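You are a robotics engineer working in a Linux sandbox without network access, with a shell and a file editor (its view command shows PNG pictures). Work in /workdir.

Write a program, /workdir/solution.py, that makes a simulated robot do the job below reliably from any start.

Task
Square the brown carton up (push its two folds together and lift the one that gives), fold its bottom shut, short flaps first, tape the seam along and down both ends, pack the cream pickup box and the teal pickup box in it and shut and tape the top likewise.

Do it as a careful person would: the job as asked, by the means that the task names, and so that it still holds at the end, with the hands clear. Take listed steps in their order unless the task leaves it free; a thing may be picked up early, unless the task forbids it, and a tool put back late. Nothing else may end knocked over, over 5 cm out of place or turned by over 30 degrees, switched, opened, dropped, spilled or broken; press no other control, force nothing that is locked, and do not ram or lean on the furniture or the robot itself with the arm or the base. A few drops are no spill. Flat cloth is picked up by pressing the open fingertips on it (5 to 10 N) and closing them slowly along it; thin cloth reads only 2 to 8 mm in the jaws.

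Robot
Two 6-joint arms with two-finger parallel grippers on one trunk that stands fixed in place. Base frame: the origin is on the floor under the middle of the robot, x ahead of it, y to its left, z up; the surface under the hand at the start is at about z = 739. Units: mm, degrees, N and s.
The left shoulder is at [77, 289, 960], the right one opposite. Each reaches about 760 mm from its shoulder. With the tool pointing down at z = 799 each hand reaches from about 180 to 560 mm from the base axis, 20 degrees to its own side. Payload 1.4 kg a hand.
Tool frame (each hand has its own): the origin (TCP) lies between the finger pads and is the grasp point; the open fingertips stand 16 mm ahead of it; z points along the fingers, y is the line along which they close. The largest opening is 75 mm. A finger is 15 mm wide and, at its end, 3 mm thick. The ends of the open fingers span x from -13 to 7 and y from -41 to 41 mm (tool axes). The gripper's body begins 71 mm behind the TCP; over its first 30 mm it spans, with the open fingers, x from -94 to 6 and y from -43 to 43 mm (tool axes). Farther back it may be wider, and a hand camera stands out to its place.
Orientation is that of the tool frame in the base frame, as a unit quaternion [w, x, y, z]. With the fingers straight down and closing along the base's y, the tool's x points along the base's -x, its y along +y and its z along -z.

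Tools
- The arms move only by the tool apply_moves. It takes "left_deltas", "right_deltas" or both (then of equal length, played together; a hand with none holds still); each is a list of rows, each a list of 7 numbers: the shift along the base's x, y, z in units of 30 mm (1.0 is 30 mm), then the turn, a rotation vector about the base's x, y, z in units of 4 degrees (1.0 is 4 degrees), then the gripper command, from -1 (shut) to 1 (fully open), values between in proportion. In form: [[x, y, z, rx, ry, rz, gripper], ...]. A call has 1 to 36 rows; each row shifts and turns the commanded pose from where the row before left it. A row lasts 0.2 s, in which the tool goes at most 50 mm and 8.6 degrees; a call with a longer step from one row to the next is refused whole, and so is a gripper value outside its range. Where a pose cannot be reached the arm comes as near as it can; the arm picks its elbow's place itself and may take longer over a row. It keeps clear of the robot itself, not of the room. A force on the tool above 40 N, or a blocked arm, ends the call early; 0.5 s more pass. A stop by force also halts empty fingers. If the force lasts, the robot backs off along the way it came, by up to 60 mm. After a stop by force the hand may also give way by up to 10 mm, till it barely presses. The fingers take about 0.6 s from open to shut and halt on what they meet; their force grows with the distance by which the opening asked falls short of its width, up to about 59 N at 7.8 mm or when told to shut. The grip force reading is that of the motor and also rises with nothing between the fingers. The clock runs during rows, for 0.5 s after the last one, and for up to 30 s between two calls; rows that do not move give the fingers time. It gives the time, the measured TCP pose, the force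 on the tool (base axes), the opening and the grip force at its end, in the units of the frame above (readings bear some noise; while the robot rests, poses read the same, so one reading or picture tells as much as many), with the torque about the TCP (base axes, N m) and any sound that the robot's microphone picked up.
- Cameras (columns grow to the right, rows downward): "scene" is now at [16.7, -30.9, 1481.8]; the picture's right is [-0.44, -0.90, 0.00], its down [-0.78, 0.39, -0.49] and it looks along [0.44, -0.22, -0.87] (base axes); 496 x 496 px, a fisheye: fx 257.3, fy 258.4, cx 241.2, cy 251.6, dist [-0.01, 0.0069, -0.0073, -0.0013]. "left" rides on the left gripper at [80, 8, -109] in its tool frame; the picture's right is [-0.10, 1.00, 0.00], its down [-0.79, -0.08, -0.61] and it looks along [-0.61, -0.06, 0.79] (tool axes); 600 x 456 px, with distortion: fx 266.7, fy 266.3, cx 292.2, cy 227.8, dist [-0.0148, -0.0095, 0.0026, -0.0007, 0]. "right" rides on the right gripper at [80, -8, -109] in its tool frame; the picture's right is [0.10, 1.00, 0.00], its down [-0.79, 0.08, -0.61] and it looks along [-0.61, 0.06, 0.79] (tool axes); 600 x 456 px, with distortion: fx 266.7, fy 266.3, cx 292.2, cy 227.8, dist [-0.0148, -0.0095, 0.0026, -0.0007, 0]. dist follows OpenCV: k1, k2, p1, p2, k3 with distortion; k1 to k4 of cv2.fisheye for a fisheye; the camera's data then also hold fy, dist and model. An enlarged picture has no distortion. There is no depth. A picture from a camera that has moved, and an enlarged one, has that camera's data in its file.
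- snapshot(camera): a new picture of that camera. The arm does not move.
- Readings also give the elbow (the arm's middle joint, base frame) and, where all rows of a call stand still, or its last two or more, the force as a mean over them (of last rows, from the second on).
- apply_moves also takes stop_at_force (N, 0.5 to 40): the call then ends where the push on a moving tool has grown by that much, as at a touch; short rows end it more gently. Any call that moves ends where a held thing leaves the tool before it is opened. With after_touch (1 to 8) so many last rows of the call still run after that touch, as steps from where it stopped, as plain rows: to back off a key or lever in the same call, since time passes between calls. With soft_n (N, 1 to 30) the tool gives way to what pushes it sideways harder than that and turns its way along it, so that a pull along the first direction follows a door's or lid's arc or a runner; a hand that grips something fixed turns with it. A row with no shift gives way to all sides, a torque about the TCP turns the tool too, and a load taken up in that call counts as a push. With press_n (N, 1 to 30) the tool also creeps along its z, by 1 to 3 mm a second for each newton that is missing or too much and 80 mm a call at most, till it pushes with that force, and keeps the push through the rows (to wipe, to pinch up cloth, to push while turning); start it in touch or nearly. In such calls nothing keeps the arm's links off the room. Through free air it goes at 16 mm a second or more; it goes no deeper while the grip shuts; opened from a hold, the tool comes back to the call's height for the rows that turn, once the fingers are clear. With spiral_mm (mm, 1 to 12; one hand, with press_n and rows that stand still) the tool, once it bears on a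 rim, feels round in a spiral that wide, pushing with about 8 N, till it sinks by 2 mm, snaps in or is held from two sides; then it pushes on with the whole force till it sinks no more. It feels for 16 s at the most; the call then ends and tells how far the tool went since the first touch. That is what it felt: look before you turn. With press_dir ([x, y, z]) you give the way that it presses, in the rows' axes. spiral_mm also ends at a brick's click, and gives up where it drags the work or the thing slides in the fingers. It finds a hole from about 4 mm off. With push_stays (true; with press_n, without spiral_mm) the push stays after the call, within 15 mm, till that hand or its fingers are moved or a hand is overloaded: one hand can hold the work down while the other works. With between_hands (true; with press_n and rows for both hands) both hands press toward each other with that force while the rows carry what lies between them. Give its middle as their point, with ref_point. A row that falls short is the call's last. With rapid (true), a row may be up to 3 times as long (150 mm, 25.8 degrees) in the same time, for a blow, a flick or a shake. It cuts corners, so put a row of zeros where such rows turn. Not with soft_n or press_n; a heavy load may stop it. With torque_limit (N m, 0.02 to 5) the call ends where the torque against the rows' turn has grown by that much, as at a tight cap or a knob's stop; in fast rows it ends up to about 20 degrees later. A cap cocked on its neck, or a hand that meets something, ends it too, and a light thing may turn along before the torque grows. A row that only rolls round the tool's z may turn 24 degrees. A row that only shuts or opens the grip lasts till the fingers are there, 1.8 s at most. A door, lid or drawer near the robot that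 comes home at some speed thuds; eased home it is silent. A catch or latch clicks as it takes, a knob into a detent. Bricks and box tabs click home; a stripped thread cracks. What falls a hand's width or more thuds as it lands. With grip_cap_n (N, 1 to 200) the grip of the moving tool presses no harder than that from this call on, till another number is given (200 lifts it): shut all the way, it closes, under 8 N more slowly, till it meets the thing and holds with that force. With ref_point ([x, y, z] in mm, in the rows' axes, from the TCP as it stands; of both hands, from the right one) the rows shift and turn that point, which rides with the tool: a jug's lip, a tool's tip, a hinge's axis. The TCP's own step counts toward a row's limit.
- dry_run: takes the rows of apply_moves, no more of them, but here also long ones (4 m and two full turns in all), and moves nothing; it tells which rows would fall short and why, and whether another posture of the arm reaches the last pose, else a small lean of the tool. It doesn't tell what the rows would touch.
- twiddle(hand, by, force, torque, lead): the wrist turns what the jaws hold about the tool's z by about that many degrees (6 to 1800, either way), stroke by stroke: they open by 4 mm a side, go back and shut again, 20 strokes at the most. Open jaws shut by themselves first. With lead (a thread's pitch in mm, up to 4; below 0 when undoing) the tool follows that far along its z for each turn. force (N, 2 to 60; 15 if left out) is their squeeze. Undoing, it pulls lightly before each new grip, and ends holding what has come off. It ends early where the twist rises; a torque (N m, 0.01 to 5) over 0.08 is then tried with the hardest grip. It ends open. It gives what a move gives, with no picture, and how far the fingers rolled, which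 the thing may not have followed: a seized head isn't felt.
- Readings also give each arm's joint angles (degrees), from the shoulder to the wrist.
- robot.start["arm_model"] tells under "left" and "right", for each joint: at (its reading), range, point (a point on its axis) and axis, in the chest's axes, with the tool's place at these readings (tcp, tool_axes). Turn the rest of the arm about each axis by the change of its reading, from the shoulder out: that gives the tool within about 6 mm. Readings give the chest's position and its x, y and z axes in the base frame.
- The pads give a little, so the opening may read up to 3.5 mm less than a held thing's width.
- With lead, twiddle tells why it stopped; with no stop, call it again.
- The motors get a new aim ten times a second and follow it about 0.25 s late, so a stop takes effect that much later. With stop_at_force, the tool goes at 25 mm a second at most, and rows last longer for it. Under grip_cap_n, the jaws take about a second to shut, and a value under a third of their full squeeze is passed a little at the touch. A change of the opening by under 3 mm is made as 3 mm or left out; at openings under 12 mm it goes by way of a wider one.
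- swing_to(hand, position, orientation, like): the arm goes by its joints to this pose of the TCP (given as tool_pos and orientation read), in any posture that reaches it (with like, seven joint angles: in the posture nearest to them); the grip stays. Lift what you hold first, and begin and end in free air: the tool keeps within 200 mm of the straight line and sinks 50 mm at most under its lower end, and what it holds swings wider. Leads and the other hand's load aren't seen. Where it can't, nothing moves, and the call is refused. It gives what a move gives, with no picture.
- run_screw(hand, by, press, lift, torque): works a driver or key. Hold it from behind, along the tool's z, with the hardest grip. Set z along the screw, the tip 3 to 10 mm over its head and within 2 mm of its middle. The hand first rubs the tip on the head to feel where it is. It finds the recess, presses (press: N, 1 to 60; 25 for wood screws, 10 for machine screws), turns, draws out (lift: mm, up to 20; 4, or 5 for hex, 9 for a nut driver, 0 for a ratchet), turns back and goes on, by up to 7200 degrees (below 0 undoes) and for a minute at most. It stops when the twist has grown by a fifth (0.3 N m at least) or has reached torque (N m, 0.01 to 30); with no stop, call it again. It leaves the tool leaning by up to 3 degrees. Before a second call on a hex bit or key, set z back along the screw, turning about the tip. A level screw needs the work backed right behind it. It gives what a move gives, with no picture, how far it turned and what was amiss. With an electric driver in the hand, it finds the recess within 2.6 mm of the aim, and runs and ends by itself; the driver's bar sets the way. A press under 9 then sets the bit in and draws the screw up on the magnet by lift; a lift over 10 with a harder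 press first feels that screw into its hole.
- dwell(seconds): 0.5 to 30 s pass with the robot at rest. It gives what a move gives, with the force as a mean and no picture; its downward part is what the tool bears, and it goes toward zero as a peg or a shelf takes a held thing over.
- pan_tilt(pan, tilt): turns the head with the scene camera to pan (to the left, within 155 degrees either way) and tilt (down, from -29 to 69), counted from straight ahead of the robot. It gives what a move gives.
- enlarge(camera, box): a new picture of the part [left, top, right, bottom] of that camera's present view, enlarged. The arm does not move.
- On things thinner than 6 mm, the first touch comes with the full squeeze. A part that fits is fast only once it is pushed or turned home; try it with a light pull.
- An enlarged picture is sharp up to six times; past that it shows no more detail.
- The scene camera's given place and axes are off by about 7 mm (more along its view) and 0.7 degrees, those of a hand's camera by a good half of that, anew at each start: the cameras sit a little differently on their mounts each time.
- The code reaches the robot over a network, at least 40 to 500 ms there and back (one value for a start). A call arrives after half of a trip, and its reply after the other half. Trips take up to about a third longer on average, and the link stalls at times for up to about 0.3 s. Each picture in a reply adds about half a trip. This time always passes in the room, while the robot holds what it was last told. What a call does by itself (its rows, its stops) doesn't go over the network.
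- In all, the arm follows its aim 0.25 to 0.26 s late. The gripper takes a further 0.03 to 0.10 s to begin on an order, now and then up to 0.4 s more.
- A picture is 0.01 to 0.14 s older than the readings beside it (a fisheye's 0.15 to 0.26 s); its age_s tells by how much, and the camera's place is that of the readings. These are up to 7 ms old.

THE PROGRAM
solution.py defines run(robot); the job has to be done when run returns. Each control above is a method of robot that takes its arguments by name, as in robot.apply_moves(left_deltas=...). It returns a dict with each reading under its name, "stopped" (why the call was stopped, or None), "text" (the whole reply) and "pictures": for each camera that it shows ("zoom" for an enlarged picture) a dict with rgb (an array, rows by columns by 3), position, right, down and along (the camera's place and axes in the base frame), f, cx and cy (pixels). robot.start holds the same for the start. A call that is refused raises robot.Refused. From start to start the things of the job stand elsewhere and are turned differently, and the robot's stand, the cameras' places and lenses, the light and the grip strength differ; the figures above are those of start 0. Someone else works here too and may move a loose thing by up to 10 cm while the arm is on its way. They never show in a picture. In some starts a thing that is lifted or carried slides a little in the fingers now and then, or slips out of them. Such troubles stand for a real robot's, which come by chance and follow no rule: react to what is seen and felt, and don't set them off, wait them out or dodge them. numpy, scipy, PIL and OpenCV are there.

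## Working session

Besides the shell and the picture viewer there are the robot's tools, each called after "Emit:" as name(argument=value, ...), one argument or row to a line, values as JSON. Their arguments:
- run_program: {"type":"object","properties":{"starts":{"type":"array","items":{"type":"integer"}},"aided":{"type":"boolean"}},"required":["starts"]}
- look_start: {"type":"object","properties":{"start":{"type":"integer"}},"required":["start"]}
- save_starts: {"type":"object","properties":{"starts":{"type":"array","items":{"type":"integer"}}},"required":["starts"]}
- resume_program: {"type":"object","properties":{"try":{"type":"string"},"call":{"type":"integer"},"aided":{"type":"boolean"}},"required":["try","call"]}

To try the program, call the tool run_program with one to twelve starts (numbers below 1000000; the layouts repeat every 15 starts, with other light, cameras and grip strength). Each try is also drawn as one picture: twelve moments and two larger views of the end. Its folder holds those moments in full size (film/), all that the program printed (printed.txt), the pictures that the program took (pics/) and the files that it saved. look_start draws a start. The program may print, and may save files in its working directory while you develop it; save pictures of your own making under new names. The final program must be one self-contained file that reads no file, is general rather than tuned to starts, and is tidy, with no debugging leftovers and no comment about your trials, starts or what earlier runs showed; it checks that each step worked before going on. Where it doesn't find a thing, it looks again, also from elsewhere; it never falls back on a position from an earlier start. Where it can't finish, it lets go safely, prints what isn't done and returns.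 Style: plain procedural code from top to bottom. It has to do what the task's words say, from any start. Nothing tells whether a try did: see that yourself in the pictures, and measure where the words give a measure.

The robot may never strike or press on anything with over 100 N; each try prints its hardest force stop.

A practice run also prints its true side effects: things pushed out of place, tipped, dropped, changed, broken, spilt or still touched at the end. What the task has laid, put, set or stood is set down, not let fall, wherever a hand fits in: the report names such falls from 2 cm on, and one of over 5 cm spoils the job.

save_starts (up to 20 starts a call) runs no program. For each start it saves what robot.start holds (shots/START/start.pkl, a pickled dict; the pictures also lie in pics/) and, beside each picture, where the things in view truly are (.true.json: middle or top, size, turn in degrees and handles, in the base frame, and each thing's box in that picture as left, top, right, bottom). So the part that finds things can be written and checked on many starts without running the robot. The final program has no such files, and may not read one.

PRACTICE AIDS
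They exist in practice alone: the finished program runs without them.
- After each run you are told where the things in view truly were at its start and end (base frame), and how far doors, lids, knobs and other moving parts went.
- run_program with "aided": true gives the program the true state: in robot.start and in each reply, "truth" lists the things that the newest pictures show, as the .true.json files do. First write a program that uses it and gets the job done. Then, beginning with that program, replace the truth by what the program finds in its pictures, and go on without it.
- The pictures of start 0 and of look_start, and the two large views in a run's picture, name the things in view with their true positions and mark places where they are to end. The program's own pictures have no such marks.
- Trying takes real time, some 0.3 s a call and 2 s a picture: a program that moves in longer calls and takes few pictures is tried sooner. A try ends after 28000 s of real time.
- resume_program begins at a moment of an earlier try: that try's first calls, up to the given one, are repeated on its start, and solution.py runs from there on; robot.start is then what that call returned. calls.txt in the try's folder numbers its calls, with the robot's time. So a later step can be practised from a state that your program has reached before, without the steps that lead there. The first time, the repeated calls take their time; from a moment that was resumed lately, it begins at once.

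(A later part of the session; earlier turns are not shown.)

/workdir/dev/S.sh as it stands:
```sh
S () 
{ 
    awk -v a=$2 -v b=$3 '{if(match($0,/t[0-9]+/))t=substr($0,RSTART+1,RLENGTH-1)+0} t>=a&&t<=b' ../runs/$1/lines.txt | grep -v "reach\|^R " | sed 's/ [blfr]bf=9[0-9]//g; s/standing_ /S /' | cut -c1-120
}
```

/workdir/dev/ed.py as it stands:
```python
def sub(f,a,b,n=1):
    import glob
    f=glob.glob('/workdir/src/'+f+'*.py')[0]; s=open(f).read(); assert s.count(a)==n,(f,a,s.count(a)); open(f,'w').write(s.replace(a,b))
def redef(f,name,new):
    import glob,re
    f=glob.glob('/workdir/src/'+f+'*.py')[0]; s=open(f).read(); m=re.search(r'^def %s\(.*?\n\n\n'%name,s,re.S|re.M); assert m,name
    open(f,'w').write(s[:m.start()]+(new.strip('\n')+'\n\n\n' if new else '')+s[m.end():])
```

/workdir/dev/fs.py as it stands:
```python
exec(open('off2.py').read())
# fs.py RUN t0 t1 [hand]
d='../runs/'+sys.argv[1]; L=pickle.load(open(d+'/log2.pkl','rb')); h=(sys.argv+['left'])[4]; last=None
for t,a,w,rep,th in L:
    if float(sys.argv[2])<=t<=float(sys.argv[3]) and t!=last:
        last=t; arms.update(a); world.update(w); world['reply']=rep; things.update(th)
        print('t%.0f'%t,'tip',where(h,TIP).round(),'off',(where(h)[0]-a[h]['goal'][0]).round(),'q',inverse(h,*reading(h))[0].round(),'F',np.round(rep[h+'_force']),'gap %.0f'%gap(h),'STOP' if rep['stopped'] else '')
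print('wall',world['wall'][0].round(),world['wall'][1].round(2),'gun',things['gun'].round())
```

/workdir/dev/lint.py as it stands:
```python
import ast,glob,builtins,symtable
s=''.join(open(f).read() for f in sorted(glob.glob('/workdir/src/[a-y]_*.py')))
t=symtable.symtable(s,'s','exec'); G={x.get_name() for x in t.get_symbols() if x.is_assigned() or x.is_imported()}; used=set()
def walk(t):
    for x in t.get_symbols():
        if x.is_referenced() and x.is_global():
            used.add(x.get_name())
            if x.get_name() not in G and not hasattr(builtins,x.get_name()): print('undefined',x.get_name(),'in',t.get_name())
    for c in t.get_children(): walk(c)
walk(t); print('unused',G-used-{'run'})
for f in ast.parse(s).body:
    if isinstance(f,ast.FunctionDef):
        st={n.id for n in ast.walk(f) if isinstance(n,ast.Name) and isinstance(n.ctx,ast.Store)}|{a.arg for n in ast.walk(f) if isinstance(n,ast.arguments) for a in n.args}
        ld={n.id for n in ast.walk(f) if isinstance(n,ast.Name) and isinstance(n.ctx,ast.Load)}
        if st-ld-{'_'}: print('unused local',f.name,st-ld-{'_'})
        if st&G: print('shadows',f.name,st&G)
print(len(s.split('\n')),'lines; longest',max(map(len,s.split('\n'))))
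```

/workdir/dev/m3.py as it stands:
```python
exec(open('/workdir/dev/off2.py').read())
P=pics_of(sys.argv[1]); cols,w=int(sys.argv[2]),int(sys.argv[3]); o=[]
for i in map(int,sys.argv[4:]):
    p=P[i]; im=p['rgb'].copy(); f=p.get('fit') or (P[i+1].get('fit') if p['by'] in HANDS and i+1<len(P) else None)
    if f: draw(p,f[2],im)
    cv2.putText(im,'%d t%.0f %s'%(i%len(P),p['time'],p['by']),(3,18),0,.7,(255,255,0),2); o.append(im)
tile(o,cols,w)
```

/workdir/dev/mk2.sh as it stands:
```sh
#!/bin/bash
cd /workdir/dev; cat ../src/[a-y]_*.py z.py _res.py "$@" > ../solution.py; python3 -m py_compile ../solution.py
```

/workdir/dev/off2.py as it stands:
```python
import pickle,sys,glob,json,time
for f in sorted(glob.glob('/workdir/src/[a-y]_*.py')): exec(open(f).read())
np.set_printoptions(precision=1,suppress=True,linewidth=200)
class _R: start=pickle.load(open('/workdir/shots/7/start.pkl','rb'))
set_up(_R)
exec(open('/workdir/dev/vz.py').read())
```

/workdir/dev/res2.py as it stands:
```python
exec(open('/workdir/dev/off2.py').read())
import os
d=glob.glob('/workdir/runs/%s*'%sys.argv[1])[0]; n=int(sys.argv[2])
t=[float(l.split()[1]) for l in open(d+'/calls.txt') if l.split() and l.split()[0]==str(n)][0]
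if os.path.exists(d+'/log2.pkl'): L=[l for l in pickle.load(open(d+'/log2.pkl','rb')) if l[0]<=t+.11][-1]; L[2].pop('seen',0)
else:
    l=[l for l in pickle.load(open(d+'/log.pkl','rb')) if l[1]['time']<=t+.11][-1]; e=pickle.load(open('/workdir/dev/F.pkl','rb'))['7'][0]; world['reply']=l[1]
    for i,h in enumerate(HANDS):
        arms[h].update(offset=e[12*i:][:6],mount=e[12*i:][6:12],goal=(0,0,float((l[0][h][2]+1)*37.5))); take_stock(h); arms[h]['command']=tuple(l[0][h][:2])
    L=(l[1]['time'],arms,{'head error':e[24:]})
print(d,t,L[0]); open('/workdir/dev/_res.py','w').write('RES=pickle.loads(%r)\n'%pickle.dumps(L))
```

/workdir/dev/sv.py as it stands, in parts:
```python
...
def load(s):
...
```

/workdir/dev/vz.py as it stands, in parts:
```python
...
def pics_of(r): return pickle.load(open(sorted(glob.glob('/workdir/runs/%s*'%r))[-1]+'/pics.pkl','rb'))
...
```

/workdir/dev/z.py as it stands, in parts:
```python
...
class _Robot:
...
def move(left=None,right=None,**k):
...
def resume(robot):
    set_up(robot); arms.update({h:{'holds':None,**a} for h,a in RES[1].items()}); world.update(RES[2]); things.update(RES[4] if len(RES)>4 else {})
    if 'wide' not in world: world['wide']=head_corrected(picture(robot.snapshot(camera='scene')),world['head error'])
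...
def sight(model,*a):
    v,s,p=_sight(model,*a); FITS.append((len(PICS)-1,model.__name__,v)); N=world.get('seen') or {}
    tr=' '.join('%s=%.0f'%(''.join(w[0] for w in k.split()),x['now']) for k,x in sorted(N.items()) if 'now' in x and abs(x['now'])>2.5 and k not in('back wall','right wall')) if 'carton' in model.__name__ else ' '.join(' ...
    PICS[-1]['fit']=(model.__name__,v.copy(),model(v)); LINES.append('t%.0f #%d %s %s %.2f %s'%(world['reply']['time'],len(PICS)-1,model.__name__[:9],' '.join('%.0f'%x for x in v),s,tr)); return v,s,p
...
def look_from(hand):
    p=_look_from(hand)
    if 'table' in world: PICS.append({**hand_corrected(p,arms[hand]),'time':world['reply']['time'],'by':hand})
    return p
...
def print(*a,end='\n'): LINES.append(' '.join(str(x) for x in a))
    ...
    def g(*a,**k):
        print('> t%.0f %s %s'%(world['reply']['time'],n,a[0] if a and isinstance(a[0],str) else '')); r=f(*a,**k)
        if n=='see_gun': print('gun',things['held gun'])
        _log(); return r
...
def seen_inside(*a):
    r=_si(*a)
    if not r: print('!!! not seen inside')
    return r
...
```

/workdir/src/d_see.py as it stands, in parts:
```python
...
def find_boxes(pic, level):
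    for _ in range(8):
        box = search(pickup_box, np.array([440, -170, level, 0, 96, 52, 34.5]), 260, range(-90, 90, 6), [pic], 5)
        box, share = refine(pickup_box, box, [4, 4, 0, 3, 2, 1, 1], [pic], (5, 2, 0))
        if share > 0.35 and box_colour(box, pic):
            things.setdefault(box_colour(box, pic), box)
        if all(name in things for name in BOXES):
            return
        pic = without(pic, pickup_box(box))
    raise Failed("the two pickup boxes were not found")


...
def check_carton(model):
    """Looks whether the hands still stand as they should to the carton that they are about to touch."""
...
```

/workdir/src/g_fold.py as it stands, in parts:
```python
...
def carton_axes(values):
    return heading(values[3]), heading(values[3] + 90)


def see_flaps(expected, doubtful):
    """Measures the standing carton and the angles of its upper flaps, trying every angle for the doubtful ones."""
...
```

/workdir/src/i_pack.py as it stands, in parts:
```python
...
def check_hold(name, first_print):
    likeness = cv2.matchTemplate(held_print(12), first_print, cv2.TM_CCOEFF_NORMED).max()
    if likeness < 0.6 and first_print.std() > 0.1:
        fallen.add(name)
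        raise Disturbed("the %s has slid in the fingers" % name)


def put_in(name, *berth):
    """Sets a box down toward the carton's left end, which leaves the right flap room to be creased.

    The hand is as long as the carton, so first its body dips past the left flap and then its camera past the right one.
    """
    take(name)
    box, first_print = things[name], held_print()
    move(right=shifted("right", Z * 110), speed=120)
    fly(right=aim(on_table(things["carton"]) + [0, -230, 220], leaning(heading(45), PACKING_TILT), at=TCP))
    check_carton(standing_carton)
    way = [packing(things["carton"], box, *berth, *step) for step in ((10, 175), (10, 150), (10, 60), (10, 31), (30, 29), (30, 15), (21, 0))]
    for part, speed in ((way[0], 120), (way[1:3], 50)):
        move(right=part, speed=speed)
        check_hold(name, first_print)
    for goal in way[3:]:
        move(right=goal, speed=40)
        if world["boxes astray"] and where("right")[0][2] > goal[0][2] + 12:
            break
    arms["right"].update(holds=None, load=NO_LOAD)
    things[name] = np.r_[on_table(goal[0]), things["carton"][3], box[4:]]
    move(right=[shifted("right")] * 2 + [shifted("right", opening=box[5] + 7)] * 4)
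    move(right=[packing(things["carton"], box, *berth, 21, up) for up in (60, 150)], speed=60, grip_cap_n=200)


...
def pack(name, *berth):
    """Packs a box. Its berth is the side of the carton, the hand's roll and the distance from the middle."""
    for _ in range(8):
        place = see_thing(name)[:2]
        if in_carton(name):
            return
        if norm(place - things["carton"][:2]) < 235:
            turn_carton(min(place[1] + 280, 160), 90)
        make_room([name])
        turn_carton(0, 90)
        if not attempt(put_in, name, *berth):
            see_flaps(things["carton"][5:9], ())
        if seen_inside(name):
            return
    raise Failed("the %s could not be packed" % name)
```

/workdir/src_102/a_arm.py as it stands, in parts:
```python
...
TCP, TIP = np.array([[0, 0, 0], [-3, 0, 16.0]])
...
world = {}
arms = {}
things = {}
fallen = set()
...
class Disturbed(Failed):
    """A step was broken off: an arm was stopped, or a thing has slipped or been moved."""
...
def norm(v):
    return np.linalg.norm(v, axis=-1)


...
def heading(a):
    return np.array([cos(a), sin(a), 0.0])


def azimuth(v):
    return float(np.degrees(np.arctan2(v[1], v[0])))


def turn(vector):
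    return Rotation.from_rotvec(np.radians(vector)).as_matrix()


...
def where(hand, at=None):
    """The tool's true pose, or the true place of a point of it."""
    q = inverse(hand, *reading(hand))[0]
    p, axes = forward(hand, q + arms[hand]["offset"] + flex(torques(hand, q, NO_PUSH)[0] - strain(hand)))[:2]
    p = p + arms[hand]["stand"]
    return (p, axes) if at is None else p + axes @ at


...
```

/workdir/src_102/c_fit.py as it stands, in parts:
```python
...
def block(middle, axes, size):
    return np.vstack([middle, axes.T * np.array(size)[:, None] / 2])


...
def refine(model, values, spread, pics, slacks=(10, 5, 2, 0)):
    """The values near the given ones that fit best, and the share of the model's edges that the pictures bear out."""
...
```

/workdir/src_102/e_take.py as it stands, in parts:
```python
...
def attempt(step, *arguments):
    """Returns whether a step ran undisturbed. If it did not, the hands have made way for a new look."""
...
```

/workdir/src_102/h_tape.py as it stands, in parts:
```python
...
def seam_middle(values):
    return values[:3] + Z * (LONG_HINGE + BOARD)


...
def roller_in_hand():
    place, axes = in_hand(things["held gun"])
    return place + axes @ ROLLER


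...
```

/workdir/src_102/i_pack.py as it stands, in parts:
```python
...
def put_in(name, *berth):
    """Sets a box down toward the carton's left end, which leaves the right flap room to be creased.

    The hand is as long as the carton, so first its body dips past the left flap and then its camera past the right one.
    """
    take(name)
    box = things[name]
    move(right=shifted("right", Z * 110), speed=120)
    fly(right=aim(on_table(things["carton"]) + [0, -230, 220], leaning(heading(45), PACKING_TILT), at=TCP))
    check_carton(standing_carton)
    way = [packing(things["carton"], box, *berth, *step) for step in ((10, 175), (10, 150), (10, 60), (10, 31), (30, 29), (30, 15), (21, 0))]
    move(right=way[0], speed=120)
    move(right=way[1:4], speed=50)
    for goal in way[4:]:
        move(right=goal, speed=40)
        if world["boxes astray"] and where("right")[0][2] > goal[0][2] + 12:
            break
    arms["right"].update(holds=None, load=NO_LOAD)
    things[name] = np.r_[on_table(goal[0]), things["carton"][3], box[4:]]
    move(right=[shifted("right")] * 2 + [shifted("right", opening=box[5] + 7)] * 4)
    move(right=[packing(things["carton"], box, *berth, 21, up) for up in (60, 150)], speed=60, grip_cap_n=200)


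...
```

```bash
cd /workdir/dev; cat >> z.py <<'EOF'
_hp=held_print; HP=[0]
def held_print(margin=0):
    r=_hp(margin)
    if margin: print('hold %.2f std %.2f'%(cv2.matchTemplate(r,HP[0],cv2.TM_CCOEFF_NORMED).max(),HP[0].std()))
    else: HP[0]=r
    return r
EOF
cat > f23.py <<'EOF'
def main(robot):
    resume(robot)
    if not attempt(put_in,"cream box", -1, 18, 29): see_flaps(things["carton"][5:9], ())
    if not seen_inside("cream box"): pack("cream box", -1, 18, 29)
    pack("teal box", 1, 14, 24); print('astray',world['boxes astray'])
EOF
python3 res2.py 103_start51 301; ./mk2.sh f23.py; python3 lint.py | tail -2
```

```text
/workdir/runs/103_start51 641.3 641.3
shadows held_print {'margin'}
1963 lines; longest 166
```

Emit:
resume_program(
  try="103_start51",
  call=301,
  aided=true,
)

```text
start 51: the program ran to its end; ended at 1336 s after 358 calls; force stops 0; side effects: none; picture: runs/105_start51/film.png
truly, at the start (base frame, mm): cream pickup box middle [389.0, -229.0, 766.0], turned -162.0 degrees; brown carton inside top [372.0, 163.0, 822.0], turned -76.0 degrees; teal pickup box middle [500.0, -225.0, 766.0], turned 55.0 degrees; brown carton left bottom flap middle [328.0, 184.0, 756.0], turned to 0.0 degrees (shut 90.0, open 0.0); brown carton left wall middle [403.0, 202.0, 756.0], turned to 2.0 degrees (shut 90.0, open 0.0); brown carton front bottom flap middle [331.0, 153.0, 750.0], turned to 0.0 degrees (shut 90.0, open 0.0); brown carton left top flap middle [478.0, 220.0, 756.0], turned to 0.0 degrees (shut 90.0, open 0.0); brown carton front top flap middle [489.0, 192.0, 750.0], turned to 0.0 degrees (shut 90.0, open 0.0); brown carton back bottom flap middle [364.0, 17.0, 759.0], turned to 0.0 degrees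 (shut 90.0, open 0.0); brown carton back wall middle [443.0, 37.0, 759.0], turned to 178.0 degrees (shut 90.0, open 0.0); brown carton back top flap middle [522.0, 56.0, 759.0], turned to 0.0 degrees (shut 90.0, open 0.0); red tape gun middle [405.0, 518.0, 777.0], turned -8.0 degrees; carton leaflet middle [758.0, 216.0, 881.0], turned -88.0 degrees; green jack plug middle [556.0, -353.0, 790.0], turned -88.0 degrees
truly, at the end (base frame, mm): brown carton middle [456.0, -2.0, 796.0], turned -88.0 degrees; cream pickup box middle [426.0, 15.0, 772.0], turned -87.0 degrees; brown carton inside top [385.0, -5.0, 756.0], turned -88.0 degrees; teal pickup box middle [512.0, -292.0, 766.0], turned 59.0 degrees; red tape gun middle [396.0, 487.0, 777.0], turned -28.0 degrees; green jack plug middle [556.0, -353.0, 790.0], turned -88.0 degrees; yellow jack plug middle [558.0, -413.0, 790.0], turned -88.0 degrees; brown carton right top flap middle [389.0, -107.0, 873.0], turned to -1.1 degrees (shut 90.0, open 0.0); brown carton left top flap middle [381.0, 98.0, 873.0], turned to -1.5 degrees (shut 90.0, open 0.0); red jack plug middle [561.0, -473.0, 790.0], turned -88.0 degrees; brown carton right wall middle [388.0, -106.0, 796.0], turned to 90.4 degrees (shut 90.0, open 0.0); brown carton left wall middle [381.0, 98.0, 796.0], turned to 90.4 degrees (shut 90.0, open 0.0); brown carton back top flap middle [313.0, -6.0, 877.0], turned to 0.7 degrees (shut 90.0, open 0.0); brown carton right bottom flap middle [388.0, -70.0, 755.0], turned to 92.3 degrees (shut 90.0, open 0.0); brown carton front top flap middle [456.0, -2.0, 877.0], turned to 0.3 degrees (shut 90.0, open 0.0); brown carton left bottom flap middle [382.0, 62.0, 754.0], turned to 90.1 degrees (shut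 90.0, open 0.0)
truly, parts that move: brown carton left bottom flap turns from 90 (shut) to 0 (open) degrees: 0 at the start, 0 to 168.2 on the way, 90.1 at the end; brown carton left wall turns from 90 (shut) to 0 (open) degrees: 2 at the start, 2 to 135 on the way, 90.4 at the end; brown carton front bottom flap turns from 90 (shut) to 0 (open) degrees: 0 at the start, 0 to 90.6 on the way, 90.5 at the end; brown carton left top flap turns from 90 (shut) to 0 (open) degrees: 0 at the start, -1.5 to 0 on the way, -1.5 at the end; brown carton front top flap turns from 90 (shut) to 0 (open) degrees: 0 at the start, -2.4 to 1.1 on the way, 0.3 at the end; brown carton back bottom flap turns from 90 (shut) to 0 (open) degrees: 0 at the start, -1.2 to 90.1 on the way, 90 at the end; brown carton back wall turns from 90 (shut) to 0 (open) degrees: 178 at the start, 45 to 178 on the way, 89.6 at the end; brown carton back top flap turns from 90 (shut) to 0 (open) degrees: 0 at the start, 0 to 5.5 on the way, 0.7 at the end
FAILED the teal box could not be packed
```

```bash
cd /workdir/dev; grep -E "hold|back_out|!!" ../runs/105_start51/lines.txt | cut -c1-90 | head -24; python3 - <<'EOF'
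import pickle
P=pickle.load(open('../runs/105_start51/pics.pkl','rb'))
print([(i,round(p['time'])) for i,p in enumerate(P) if p['by']=='right'][:24])
EOF
```

```text
hold 0.54 std 0.35
!!! back_out t660 the cream box has slid in the fingers
!!! reach (-84, 'right', 4, array([ 42.,  43.,  21., 108.,   9., -49.])) [('back_out', 205
!!! reach (-36, 'right', 0, array([ 38.,  44.,  21., 107.,   9., -45.])) [('back_out', 978
!!! not seen inside
hold 0.76 std 0.18
hold 0.89 std 0.18
hold 0.77 std 0.21
hold 0.50 std 0.21
!!! back_out t823 the teal box has slid in the fingers
!!! reach (-18, 'right', 4, array([ 42.,  53.,  21., 109.,  18., -49.])) [('back_out', 205
!!! reach (-15, 'right', 0, array([ 35.,  51.,  27., 103.,  16., -50.])) [('back_out', 978
!!! not seen inside
hold 0.82 std 0.19
hold 0.49 std 0.19
!!! back_out t895 the teal box has slid in the fingers
!!! reach (-18, 'right', 4, array([ 42.,  53.,  21., 109.,  18., -49.])) [('back_out', 205
!!! reach (-15, 'right', 0, array([ 35.,  51.,  28., 103.,  16., -50.])) [('back_out', 978
!!! not seen inside
hold 0.80 std 0.19
hold 0.44 std 0.19
!!! back_out t966 the teal box has slid in the fingers
!!! reach (-18, 'right', 4, array([ 42.,  53.,  21., 109.,  18., -49.])) [('back_out', 205
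!!! reach (-15, 'right', 0, array([ 34.,  51.,  28., 103.,  16., -50.])) [('back_out', 978
[(0, 643), (1, 652), (3, 660), (6, 686), (17, 713), (18, 731), (22, 757), (23, 766), (25, 774), (26, 777), (27, 789), (33, 803), (34, 811), (36, 820), (37, 823), (40, 850), (51, 874), (52, 883), (54, 891), (55, 895), (58, 921), (69, 946), (70, 954), (72, 963)]
```

```bash
cd /workdir/dev; python3 m3.py 105_start51 3 400 1 3 25 34 36 37
```

```text
(no output)
```

View /workdir/m.png

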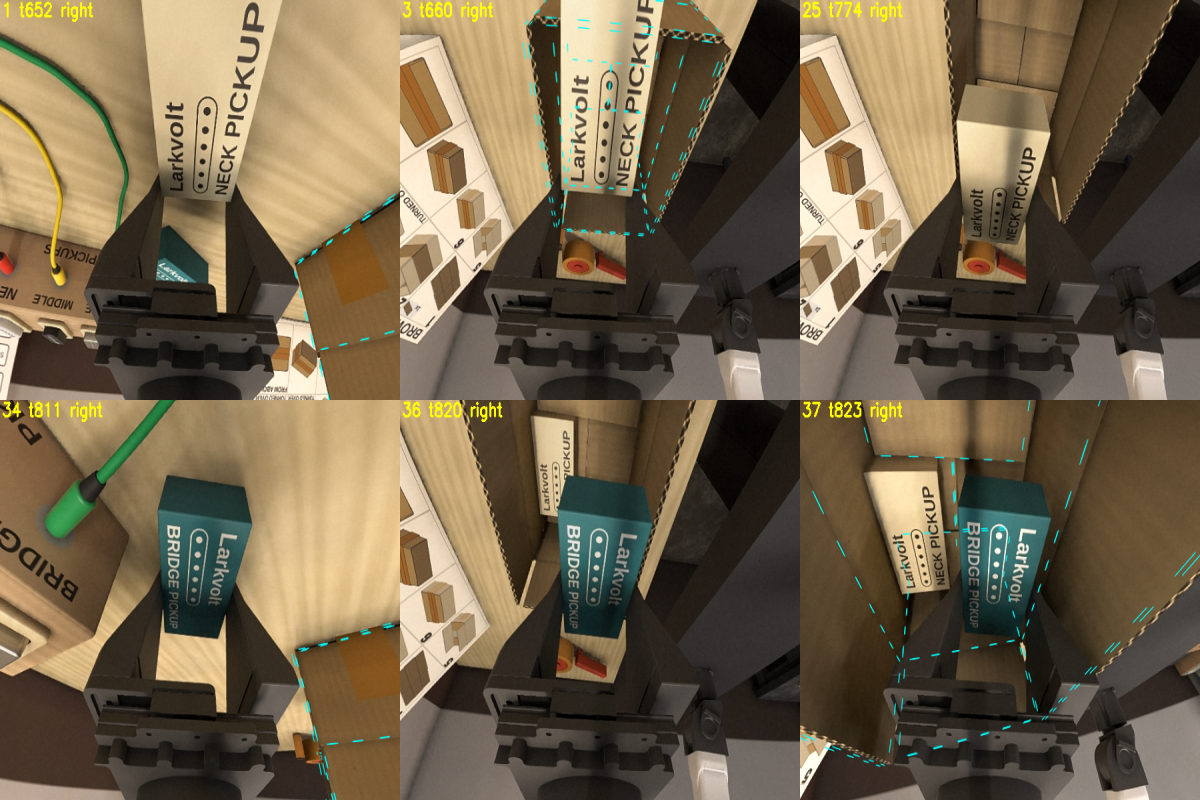

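```bash
cd /workdir/dev; cat > hb.py <<'EOF'
exec(open('/workdir/dev/off2.py').read())
r='105_start51'; P=pics_of(r); L=pickle.load(open('../runs/%s/log2.pkl'%r,'rb'))
for i in (1,3,23,25,26,34,36,37,52,54,55,72):
    p=P[i]; l=[x for x in L if x[0]<=p['time']+.01][-1]; g=l[1]['right']['goal']
    due=np.r_[g[0]-Z*31.5, azimuth(g[1][:,0]), 99,53,34.5]
    v,s=refine(pickup_box,due,[4,4,2,2,0,0,0],[p]); 
    v2,s2=refine(lambda v: block(v[:3]+heading(v[3])*v[4]/2+Z*v[6]/2,turn(v[3]*Z),(1,*v[5:]))[None],due,[4,4,2,2,0,0,0],[p])
    print(i,(v-due)[:4].round(),round(s,2),'| end',(v2-due)[:4].round(),round(s2,2))
EOF
python3 hb.py
```

```text
1 [-4. -1. -0.  2.] 0.31 | end [4. 5. 1. 0.] 0.29
3 [ 1. -4. -1.  1.] 0.27 | end [ 2.  4. -0.  1.] 0.22
23 [-1.  1. -0.  1.] 0.56 | end [-0.  1.  0. -0.] 0.38
25 [-0.  1.  2.  1.] 0.66 | end [-0.  1.  0.  0.] 0.49
26 [-1. -1. -1. -1.] 0.28 | end [-8. -4. -0.  3.] 0.4
34 [-1.  1. -0. -0.] 0.75 | end [-1.  1. -0. -0.] 0.63
36 [-0. -2. -1.  0.] 0.63 | end [-1. -1. -1.  0.] 0.61
37 [-1. -4. -0. -1.] 0.36 | end [ 2. -4. -1. -0.] 0.44
52 [-1.  2. -0. -0.] 0.65 | end [-1.  2.  0. -0.] 0.59
54 [-0.  0.  1.  1.] 0.66 | end [-0.  1.  1.  0.] 0.58
55 [-1.  1.  2. -3.] 0.35 | end [ 3.  2.  1. -3.] 0.44
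72 [-1.  1.  1. -0.] 0.62 | end [-2.  2.  1. -0.] 0.54
```

```bash
cd /workdir/dev; python3 - <<'EOF'
from ed import *
import re
s=open('../src/i_pack.py').read()
a=s.index("def held_print"); b=s.index("def put_in")
s=s[:a]+'''def check_hold(name):
    """Looks whether the right hand holds a box level and by its middle."""
    p, axes = where("right")
    due = np.r_[p - Z * (things[name][6] - 3), azimuth(axes[:, 0]), things[name][4:]]
    values, share, _ = sight(pickup_box, due, [4, 4, 2, 2, 0, 0, 0], "right")
    if share < 0.3 or norm((values - due)[:3]) > 12:
        fallen.add(name)
        raise Disturbed("the %s sits badly in the fingers" % name)


'''+s[b:]
open('../src/i_pack.py','w').write(s)
sub("i","    box, first_print = things[name], held_print()\n","    box = things[name]\n")
sub("i","""    for part, speed in ((way[0], 120), (way[1:3], 50)):
        move(right=part, speed=speed)
        check_hold(name, first_print)
""","""    move(right=way[0], speed=120)
    move(right=way[1:4], speed=50)
""")
sub("i","for goal in way[3:]:","for goal in way[4:]:")
sub("i","""PACKING_TILT), at=TCP))
    check_carton(standing_carton)""","""PACKING_TILT), at=TCP))
    check_hold(name)
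    check_carton(standing_carton)""")
z=open('z.py').read(); open('z.py','w').write(z[:z.index("_hp=held_print")])
EOF
cat > hb.py <<'EOF'
exec(open('/workdir/dev/off2.py').read())
r='105_start51'; P=pics_of(r); L=pickle.load(open('../runs/%s/log2.pkl'%r,'rb'))
hand_corrected=lambda p,a:p; arms['right']=None
for i in (1,3,23,25,34,36,52,54,72):
    p=P[i]; l=[x for x in L if x[0]<=p['time']+.01][-1]; g=l[1]['right']['goal']; look_from=lambda h:p
    due=np.r_[g[0]-Z*31.5, azimuth(g[1][:,0]), 99,53,34.5]
    v,s,_=sight(pickup_box,due,[4,4,2,2,0,0,0],'right'); print(i,(v-due)[:4].round(),round(s,2))
EOF
python3 hb.py; python3 lint.py | tail -1
```

```text
1 [ 90. -77.  -1. -29.] 0.38
3 [ 1. -2.  2. -0.] 0.31
23 [-1.  2. -1.  1.] 0.5
25 [-0.  1.  2.  0.] 0.61
34 [-1.  1. -1. -0.] 0.73
36 [-1. -1. -3.  0.] 0.65
52 [-1.  2. -1.  0.] 0.68
54 [-0.  0.  1.  0.] 0.69
72 [-2.  1.  1.  0.] 0.68
1959 lines; longest 166
```

```bash
cd /workdir/dev; python3 - <<'EOF'
from ed import *
redef("i","check_hold",'''def check_hold(name, least_share):
    """Looks whether the right hand holds a box level and by its middle."""
    p, axes = where("right")
    due = np.r_[p - Z * (things[name][6] - 3), azimuth(axes[:, 0]), things[name][4:]]
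    values, share = refine(pickup_box, due, [4, 4, 2, 2, 0, 0, 0], [hand_corrected(look_from("right"), arms["right"])])
    if share < least_share or norm((values - due)[:3]) > 12:
        fallen.add(name)
        raise Disturbed("the %s sits badly in the fingers" % name)
''')
sub("i","def put_in(name, *berth):","def put_in(name, berth, tries):")
sub("i","    check_hold(name)\n","    check_hold(name, 0.42 - tries / 20)\n")
sub("i","""    for _ in range(8):
        place = see_thing""","""    for tries in range(8):
        place = see_thing""")
sub("i","attempt(put_in, name, *berth)","attempt(put_in, name, berth, tries)")
EOF
cat >> z.py <<'EOF'
_refine=refine
def refine(model,values,*a):
    r=_refine(model,values,*a)
    if traceback.extract_stack()[-2].name=='check_hold': print('hold %.2f'%r[1],(r[0]-values)[:4].round())
    return r
EOF
python3 lint.py | tail -1; cat ../src/h_tape.py; . S.sh; S 103_start43 1000 1150 | grep -E "!!|^>" | cut -c1-150
```

```text
1959 lines; longest 166
# ---------------------------------------------------------------- taping

# Stretches of the gun's roller. A step is: along the seam, above it, the handle's lean, the push along the seam, the push downward.
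UP_THE_NEAR_END = [(-134, -56, 0), (-115, -56, 0, 2), (-115, -56, 0, 7.5)], [(-115, -40, 0, 8)], [(-115, -26, 0, 8)]
OVER_THE_EDGE = [(-115, -15, 0, 2.5), (-116, -5, 0, 1), (-110, 22, 0), (-82, 20, 0)], [(-82, 12, 0, 0, 3)]
ONTO_THE_SEAM = [(-80, 12, 0, 0, 9)], [(-55, 11, 5, 0, 9)]
ALONG_THE_SEAM = [(0, 11, 20, 0, 9)], [(60, 10, 34, 0, 8)], [(62, 14, 35)]
OFF_THE_SEAM = [(62, 10, 35, 0, 8), (80, 10, 39, 0, 8)], [(95, 10, 42, 0, 7), (104, 12, 45), (128, 10, 48)]
DOWN_THE_FAR_END = [(126, -30, 50), (114, -32, 50, -2), (114, -32, 50, -6.5)], [(114, -64, 50, -6.5)]
CUTTING_OFF = [(114, -68, 46, -3), (120, -70, 33, -3), (140, -66, 33), (155, 50, 30)]


def seam_middle(values):
    return values[:3] + Z * (LONG_HINGE + BOARD)


def on_seam(values, along_by, past, up, push=0):
    """The right fingers with their slanted backs across the seam and their tips past it."""
    along, across = carton_axes(values)
    spot = seam_middle(values) + along * along_by + across * past + Z * up
    return aim(spot, frame(leaning(heading(116 + min(0, past) / 8), 39)[:, 2], Z), 0, -Z * push, HEEL)


def hold_shut():
    """Presses both long flaps flat with the right hand, and leaves it there."""
    values = things["carton"]
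    fly(right=on_seam(values, 10, -30, 80))
    check_carton(standing_carton)
    move(right=on_seam(values, 10, 42, 70))
    move(right=[on_seam(values, 10, *step) for step in ((42, 45, 2), (34, 30, 6), (26, 15, 9), (22, 2, 12), (22, 0, 17))], speed=30)
    if see_flaps([93, 93, 88, 85], ())[2:].min() < 72:
        raise Disturbed("the long flaps did not go down")


def in_hand(values):
    """The gun's place and axes in the tool frame, for its shift and its turn between the fingers."""
    p, axes = gun_grasp(np.array([0, 0, -GUN_HEIGHT, 0, 0]))[:2]
    held = turn(values[3] * Y) @ axes.T
    return values[:3] - held @ p, held


def roller_in_hand():
    place, axes = in_hand(things["held gun"])
    return place + axes @ ROLLER


def held_gun(values):
    return placed(placed(GUN[0], *in_hand(values)), *where("left"))


def rolling(values, along_by, up, lean, forth=0, down=0, aside=0):
    """The gun's roller at a place counted from the seam's middle. At the near end the handle leans away from the right arm."""
    along, across = carton_axes(values)
    sway = np.interp(along_by, [-110, -85], [7, 0])
    axes = turn(lean * across - sway * along) @ np.column_stack([-Z, -along, across]) @ in_hand(things["held gun"])[1].T
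    return aim(seam_middle(values) + along * along_by + Z * up + across * aside, axes, 0, along * forth - Z * down, roller_in_hand())


def see_gun(spread=(6, 2, 0, 4)):
    """Measures how the gun sits in the fingers; once it is lifted, it can slide along its handle and turn."""
    if gap("left") < 12:
        after_stop("(left hand) found that the gun has left the tool", False)
    pics = [hand_corrected(look_from("left"), arms["left"])]
    starts = [things["held gun"] + [creep, 0, 0, 0] for creep in (0, 15, 30)]
    things["held gun"], _ = max((refine(held_gun, start, spread, pics) for start in starts), key=lambda fit: fit[1])
    arms["left"]["load"] = gun_load(*in_hand(things["held gun"]))


def take_gun():
    take("gun")
    things["held gun"] = np.zeros(4)
    see_gun((4, 2, 4, 0))
    move(left=shifted("left", Z * 170), speed=80)
    fly(left=rolling(things["carton"], 20, 10, 15, aside=200))


def put_gun_down():
    goal = things["gun"]
    fly(left=raised(gun_grasp(goal), 170))
    see_gun()
    place, axes = in_hand(things["held gun"])
    let_go("left", aim(goal[:3] + Z * GUN_HEIGHT, turn(goal[3] * Z) @ axes.T, at=place))


def run_roller(stretches, steer):
    """Takes the roller along stretches, shifted by `steer`, which grows by how far the pressed roller strays.

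    Returns how often tape was heard to come off the roll.
    """
    rips = 0
    for steps in stretches:
        path = [rolling(things["carton"], *step) for step in steps]
        move(left=[(p + steer, *rest) for p, *rest in path], speed=40)
        p, axes, _, push = path[-1]
        miss = p + axes @ roller_in_hand() - where("left", roller_in_hand())
        if norm(miss) > 28:
            raise Disturbed("the roller has run off its way")
        if norm(push[:3]) > 5:
            steer += 0.7 * np.clip(miss - unit(push[:3]) * (miss @ unit(push[:3])), -12, 12) * [1, 1, 0]
        rips += str(world["reply"].get("heard")).count("rip")
    return rips


def roll_on_wall(stretches, steer):
    """Rolls over an end wall, and again if no tape was heard to come off."""
    along_by, up, lean, _ = stretches[-1][-1]
    if not run_roller(stretches, steer):
        run_roller([[(1.12 * along_by, up, lean)], *stretches], steer - heading(things["carton"][3]) * along_by / 8)


def lay_tape():
    """Rolls one strip up the near end, along the seam and down the far end, while the right hand steadies the carton."""
    values, along, steer = things["carton"], heading(things["carton"][3]), np.zeros(3)
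    move(left=[rolling(values, -40, 45, 12, aside=130), rolling(values, -105, 35, 5, aside=45), rolling(values, -132, 20, 0, aside=20)])
    see_gun()
    roll_on_wall(UP_THE_NEAR_END, steer)
    for up in (-22, -18, -14, -10):
        if where("left", roller_in_hand())[2] < seam_middle(values)[2] - 20:
            run_roller([[(-115, up, 0, 8)]], steer)
    values[:3] += along * max(0, (where("left", roller_in_hand()) - values[:3]) @ along + 113)
    run_roller(OVER_THE_EDGE + ONTO_THE_SEAM, steer)
    move(right=[on_seam(values, 10, 22, 15), on_seam(values, 0, -120, 30)], speed=80)
    run_roller(ALONG_THE_SEAM, steer)
    see_gun()
    move(right=[on_seam(values, -45, 22, 30), on_seam(values, -45, 22, 0), on_seam(values, -45, 22, 0, 17)], speed=80)
    run_roller(OFF_THE_SEAM, steer)
    roll_on_wall(DOWN_THE_FAR_END, steer - along * (steer @ along))
    move(left=[rolling(values, *step) for step in CUTTING_OFF], speed=40)
    move(right=[on_seam(values, -45, 22, 0), on_seam(values, -45, 22, 60)], speed=80)


def tape_tint(pic, spots):
    """How much more orange than the card both halves of the strip are, at spots of its middle line."""
    across, pic = carton_axes(things["carton"])[1], {**pic, "rgb": cv2.blur(np.float32(pic["rgb"]), (3, 3))}
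    shades = colours(pic, np.array(spots)[:, None] + np.outer(np.r_[-54:-36:2, -17:-8, 9:18, 38:56:2], across)) @ [1, 0, -1]
    right_card, right, left, left_card = np.median(shades.reshape(-1, 4, 9), 2).T
    return np.minimum(right - right_card, left - left_card)


def seam_taped():
    """Looks at the seam and the near end from the head, and at the far end from the left hand."""
    see_flaps([93, 93, 90, 90], ())
    values = things["carton"]
    middle, along = seam_middle(values), heading(values[3])
    near, far = ([middle + side * along * (LENGTH / 2 + BOARD) - Z * down for down in (18, 36, 46)] for side in (-1, 1))
    if tape_tint(look(middle, 150), near + [middle + along * by for by in range(-90, 91, 15)]).min() < 0.05:
        return False
    fly(left=aim(middle + along * 160, leaning(-Y, 54), 0))
    found = tape_tint(hand_corrected(look_from("left"), arms["left"]), far).min() > 0.05
    park("left")
    return found


def tape_seam():
    hold_shut()
    take_gun()
    lay_tape()
    park("right")
    put_gun_down()


def fetch_gun(place):
    """Brings the fallen gun back to its place, with the carton out of the way."""
    turn_carton(FOR_TAPING[0] - 85, FOR_TAPING[1])
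    see_thing("gun")
    shift_thing("gun", place)
    see_flaps(things["carton"][5:9], ())


def shut_and_tape():
    """Folds the long flaps down over the short ones and tapes them."""
    fold_long_flaps()
    for _ in range(7):
        make_room(["gun"])
        turn_carton(*FOR_TAPING)
        gun_place = things["gun"]
        attempt(tape_seam)
        went_down = things["carton"][7:9].min() >= 72
        taped = went_down and seam_taped()
        if not taped:
            see_flaps(things["carton"][5:9], (7, 8))
        if "gun" in fallen:
            fetch_gun(gun_place)
        if taped:
            things["carton"][7:9] = 90
            world["taped ends"] += 1
            return
        if not went_down:
            fold_long_flaps()
    raise Failed("the seam could not be taped")


> t1013 see_gun 
  !! t1017 stopped in row 4 (left hand): the held thing left the tool; the commanded pose is now the measured one
!!! back_out t1017 an arm stopped in row 4 (left hand): the held thing left the
> t1030 seam_taped 
> t1030 carry_by_end_walls 
> t1058 carry_by_end_walls 
> t1105 hold_shut 
> t1119 take_gun 
  !! t1134 stopped in row 1 (left hand): the force on the tool passed its limit at 40 N (the readings are from after the
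!!! back_out t1134 an arm stopped in row 1 (left hand): the force on the tool p
> t1147 seam_taped 
> t1147 hold_shut 
```

```bash
cd /workdir/dev; . S.sh; S 102_start37 404 500 | cut -c1-130 | head -24; python3 fs.py 102_start37 445 470 left | cut -c1-120
```

```text
t404 #51 S 363 69 845 30 90 94 93 47 53 1 -2 -0 -0 0.43 bbf=53 fbf=47 lw=91
t404 #52 S 362 69 845 30 90 94 92 48 53 2 -2 -1 -1 0.42 bbf=53 fbf=47 lw=91
t404 #53 lying_gun 320 484 725 -29 0 0.57 T -29 0 z767
> t404 hold_shut 
t415 #55 S 363 70 845 30 90 95 92 47 53 1 -2 -1 -1 0.43 bbf=53 fbf=47 lw=91
t422 #56 S 363 68 845 30 90 95 94 88 82 1 -2 -1 -1 0.39 bbf=84 btf=5 lw=90
t422 #57 S 363 68 845 30 90 95 94 88 82 1 -2 -2 -1 0.39 bbf=84 btf=5 lw=90
> t422 take_gun 
t431 #58 lying_gun 320 481 725 -29 0 0.48 T -29 0 z767
> t439 see_gun 
gun [-3.3 -0.7 -1.6  0. ]
> t454 see_gun 
gun [-2.2  1.  -1.6 -1.1]
  !! t460 heard: rip
!!! back_out t466 the roller has run off its way
  !! t470 heard: snap
  !! t485 left hand : row 27 (row 27: joint 6 at its end (1 is at the shoulder); short by 5.0 mm and 2.0 degrees)
> t497 seam_taped 
t497 #61 S 366 59 845 30 90 92 91 104 95 1 -1 -0 0 0.36 bbf=53 fbf=53 lw=90
t497 #62 S 365 59 845 29 90 92 91 103 93 1 -1 0 0 0.34 bbf=53 fbf=53 lw=90
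tape [ -1   1  36   4  -2  -5  -4 -20 -15  -8 -17  -6  -6  -5  -3  -3]
t497 #64 S 365 59 845 29 90 89 91 104 92 0 -1 0 0 0.33 bbf=53 fbf=53 lw=90
t497 #65 S 366 59 845 30 90 89 91 54 53 -0 -1 -0 1 0.43 bbf=53 fbf=53 lw=90
t497 #66 lying_gun 323 491 725 -30 0 0.58 T -30 0 z767
t450 tip [ 328.  248. 1084.] off [23. 11. -2.] q [ 29. -13. 108.  85. -74.  85.] F [-1. -1. -5.] gap 22 
t454 tip [ 189.  -16. 1104.] off [-23. -17.   8.] q [-77. -45. 139.  -3.  16. -12.] F [ 2.  0. -2.] gap 22 
t460 tip [ 238.   -3. 1031.] off [ 2.  5. 10.] q [-68. -41. 154. -20.  16.  -4.] F [-3. -3. -2.] gap 22 
t461 tip [ 239.   -4. 1043.] off [2. 6. 6.] q [-68. -41. 151. -17.  15.  -4.] F [-2. -2. -6.] gap 22 
t462 tip [ 240.   -5. 1057.] off [1. 7. 7.] q [-68. -41. 148. -13.  16.  -4.] F [-2. -1. -5.] gap 22 
t466 tip [ 253.  -32. 1102.] off [-24. -16.   7.] q [-59. -31. 127.   3.  -1.  -9.] F [-2.  1. -4.] gap 22 
t470 tip [ 237.    3. 1243.] off [-22. -15.   8.] q [-58. -27.  90.  36.  -2.  -9.] F [ 0.  0. -6.] gap 22 
wall [436. 604. 728.] [0.1 1.  0. ] gun [320. 481. 725. -29.   0.]
```

```bash
cd /workdir/dev; cat fs.py | cut -c1-260; sed -n '/^GIVE/,/^def send/p' ../src/a_arm.py | grep -v '^$' | sed -n '/^def torques/,$p' | cut -c1-170; grep -n "^GIVE\|^STICTION" ../src/a_arm.py | cut -c1-200
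```

```text
exec(open('off2.py').read())
# fs.py RUN t0 t1 [hand]
d='../runs/'+sys.argv[1]; L=pickle.load(open(d+'/log2.pkl','rb')); h=(sys.argv+['left'])[4]; last=None
for t,a,w,rep,th in L:
    if float(sys.argv[2])<=t<=float(sys.argv[3]) and t!=last:
        last=t; arms.update(a); world.update(w); world['reply']=rep; things.update(th)
        print('t%.0f'%t,'tip',where(h,TIP).round(),'off',(where(h)[0]-a[h]['goal'][0]).round(),'q',inverse(h,*reading(h))[0].round(),'F',np.round(rep[h+'_force']),'gap %.0f'%gap(h),'STOP' if rep['stopped'] else '')
print('wall',world['wall'][0].round(),world['wall'][1].round(2),'gun',things['gun'].round())
def torques(hand, q, push):
    """The joint torques that the arm's weight puts on it, and those that a push and the load in the hand call for."""
    p, axes, points, pins = forward(hand, q)
    masses = [((points[1] + points[2]) / 2, 12, 1), ((points[2] + points[3]) / 2, 9, 2), (points[4], 4, 3),
              (p + axes @ [-44, 0, -130], 3.5, 4), (p + axes @ [-35, 0, -80], 6, 5)]
    levers = np.cross(pins, Z)
    own = sum(((at - points) * levers).sum(1) * weight * (np.arange(6) <= link) for at, weight, link in masses)
    weight, at = arms[hand]["load"]
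    asked = np.cross(pins, p - points) @ push[:3] + pins @ push[3:] - ((p + axes @ at - points) * levers).sum(1) * weight
    return own / 1000, asked / 1000
def flex(torque):
    """How far the links lie past their motors under these torques."""
    return 0.07 * GIVE * torque + 0.17 * np.tanh(torque / 0.15)
def reading(hand):
    w, x, y, z = world["reply"][hand + "_orientation"]
    return np.array(world["reply"][hand + "_tool_pos"], float), Rotation.from_quat([x, y, z, w]).as_matrix()
def gap(hand):
    return world["reply"][hand + "_finger_gap"]
def strain(hand):
    """The torques that the soft joints bear, told from how far they stand off their commands."""
    arm = arms[hand]
    return (inverse(hand, *arm["command"])[0] - inverse(hand, *reading(hand))[0] - arm["lag"]) / GIVE
def where(hand, at=None):
    """The tool's true pose, or the true place of a point of it."""
    q = inverse(hand, *reading(hand))[0]
    p, axes = forward(hand, q + arms[hand]["offset"] + flex(torques(hand, q, NO_PUSH)[0] - strain(hand)))[:2]
    p = p + arms[hand]["stand"]
    return (p, axes) if at is None else p + axes @ at
# ---------------------------------------------------------------- moving
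def aim(place, axes, opening=None, force=(0, 0, 0), at=TIP):
    """A waypoint: the tool's point `at` is at `place` and presses with `force`; the jaws stand `opening` apart."""
    lever = axes @ at
    return np.asarray(place, float) - lever, axes, opening, np.r_[force, np.cross(lever, force)]
def shifted(hand, shift=(0, 0, 0), opening=None):
    """A waypoint without a push, beside the last one."""
    p, axes = arms[hand]["goal"][:2]
    return p + shift, axes, opening, NO_PUSH
def lowest(axes):
    """The lowest corner of the shut fingertips."""
    return min((corner + side * Y for corner in (TOE, HEEL) for side in (-3, 3)), key=lambda corner: axes[2] @ corner)
def leeway(hand, waypoints):
    """Like margin, but also minding the wall on the left, the robot's front beam and the arm's own foot."""
    worst = margin(hand, waypoints)
    for p, axes, *_ in waypoints:
        parts = np.array([*forward(hand, inverse(hand, p, axes)[0])[2][3:5], p + axes @ [-50, 0, -86], p + axes @ [80, 0, -109]])
        from_wall = (world["wall"][0] - parts) @ world["wall"][1] - [90, 75, 65, 35]
        from_beam = np.maximum(parts[:, 0] - 150, parts[:, 2] - 925) - [45, 45, 50, 20]
        from_foot = max(norm(from_shoulder(hand, parts[3] - arms[hand]["stand"])) - 192, parts[3, 2] - 872)
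        worst = min(worst, from_wall.min() / 2, from_beam.min() / 2, from_foot / 2)
    return worst
def margin(hand, waypoints):
    return min(inverse(hand, *w[:2])[1] for w in waypoints)
def command_for(hand, p, axes, push):
    """The command that brings the tool truly to a pose, allowing for offsets, softness and friction."""
    arm = arms[hand]
    q = inverse(hand, p - arm["stand"], axes)[0]
    own, asked = torques(hand, q, push)
    motor = q - arm["offset"] - flex(own - asked)
    arm["lag"] = np.clip(arm["lag"] + 2 * (motor - arm["motor"]), -STICTION, STICTION)
    arm["motor"] = motor
    return forward(hand, np.clip(motor + GIVE * asked + arm["lag"], LOW + 1, HIGH - 1))[:2]
def send(rows, **options):
19:GIVE = np.degrees(1 / np.array([80, 80, 80, 10, 10, 10.0]))   # degrees per N m
20:STICTION = np.array([0.28, 0.7, 0.55, 0.43, 0.5, 0.38])       # degrees by which a joint trails its command
```

```bash
cd /workdir/dev; cat > rm.py <<'EOF'
exec(open('off2.py').read())
for d in sorted(sum([glob.glob('../runs/%s*'%r) for r in sys.argv[1:]],[])):
    try: L=pickle.load(open(d+'/log2.pkl','rb'))
    except Exception: continue
    o={}
    for t,a,w,rep,th in L:
        if not a['left']['holds'] or 'held gun' not in th or len(th['carton'])<9: continue
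        arms.update(a); world.update(w); world['reply']=rep; things.update(th)
        p,ax=a['left']['goal'][:2]; g=p+ax@roller_in_hand(); al,ac=carton_axes(th['carton']); rel=g-seam_middle(th['carton'])
        if abs(rel@ac)<45 and abs(rel@al)<150 and rel[2]<30:
            m=where('left',roller_in_hand())-g; o[t]=(norm(m),'(%d,%d):%d,%d,%d'%(rel@al,rel[2],m@al,m@ac,m[2]))
    print(d[8:],*[x[1] for x in sorted(o.values())[::-1][:4]])
EOF
python3 rm.py 100 102 103
```

```text
100_start26 (-55,11):-14,-7,1 (-55,11):-14,-7,1 (-52,11):-12,-4,1 (-52,11):-12,-4,1
100_start27 (113,-64):1,0,14 (7,10):-10,5,-1 (114,-64):0,1,12 (-53,11):-11,-2,-2
100_start29 (114,-64):0,0,15 (113,-64):0,-2,14 (-51,11):-11,-7,3 (-51,11):-11,-7,3
100_start31 (-58,10):-12,-11,3 (-58,10):-12,-11,3 (7,11):-13,-3,2 (7,11):-13,4,1
100_start33 (68,10):-18,6,3 (113,-64):7,-4,17 (-115,-56):0,-11,10 (-57,11):-8,-9,6
100_start34 (-114,-14):3,10,-16 (-114,-18):2,9,-16 (-115,-10):2,10,-13 (-114,-22):2,8,-13
100_start38 (-52,11):-14,-1,0 (10,11):-13,3,-1 (-52,11):-13,0,0 (113,-64):-1,4,12
100_start42
102_start30 (114,-64):0,-3,15 (-115,-18):6,7,-11 (114,-64):0,-3,14 (-115,-56):4,-9,9
102_start32 (68,10):-13,7,0 (114,-64):-1,0,14 (67,10):-10,5,0 (-131,19):0,-5,9
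102_start37 (-130,19):-56,-7,5 (-82,20):-56,-5,3 (-114,-18):7,5,-9 (-115,-55):7,-5,9
102_start41 (114,-64):3,3,14 (-54,11):-14,-3,0 (-54,11):-14,-3,0 (-56,11):-10,-2,0
102_start44 (-52,11):-13,-2,0 (-52,11):-13,-2,0 (-114,-22):2,9,-6 (-114,-10):3,8,-6
103_start35 (113,-63):-4,-9,15 (-51,10):-16,-7,1 (-51,10):-15,-7,1 (12,11):-15,0,0
103_start39 (-50,11):-16,-5,3 (-50,11):-16,-4,3 (-52,11):-13,-8,4 (-52,11):-13,-9,4
103_start40 (114,-64):0,0,16 (114,-64):6,3,11 (-55,11):-9,-7,4 (-55,11):-9,-7,4
103_start42 (114,-64):-1,-3,16 (-51,11):-14,-3,2 (-51,11):-14,-4,2 (-51,11):-13,-4,1
103_start43 (114,-64):2,-1,16 (-54,11):-12,2,-2 (-54,11):-11,2,-2 (8,11):-10,1,-2
103_start47 (-53,11):-12,-9,5 (-53,11):-11,-9,5 (114,-64):2,15,3 (70,9):-14,1,2
103_start51 (-53,11):-14,0,0 (-53,11):-14,0,0 (10,11):-13,2,0 (-114,-40):9,-4,7
103_start53 (-50,11):-15,-8,2 (-50,11):-14,-8,2 (73,9):-14,0,0 (11,11):-13,-3,0
```

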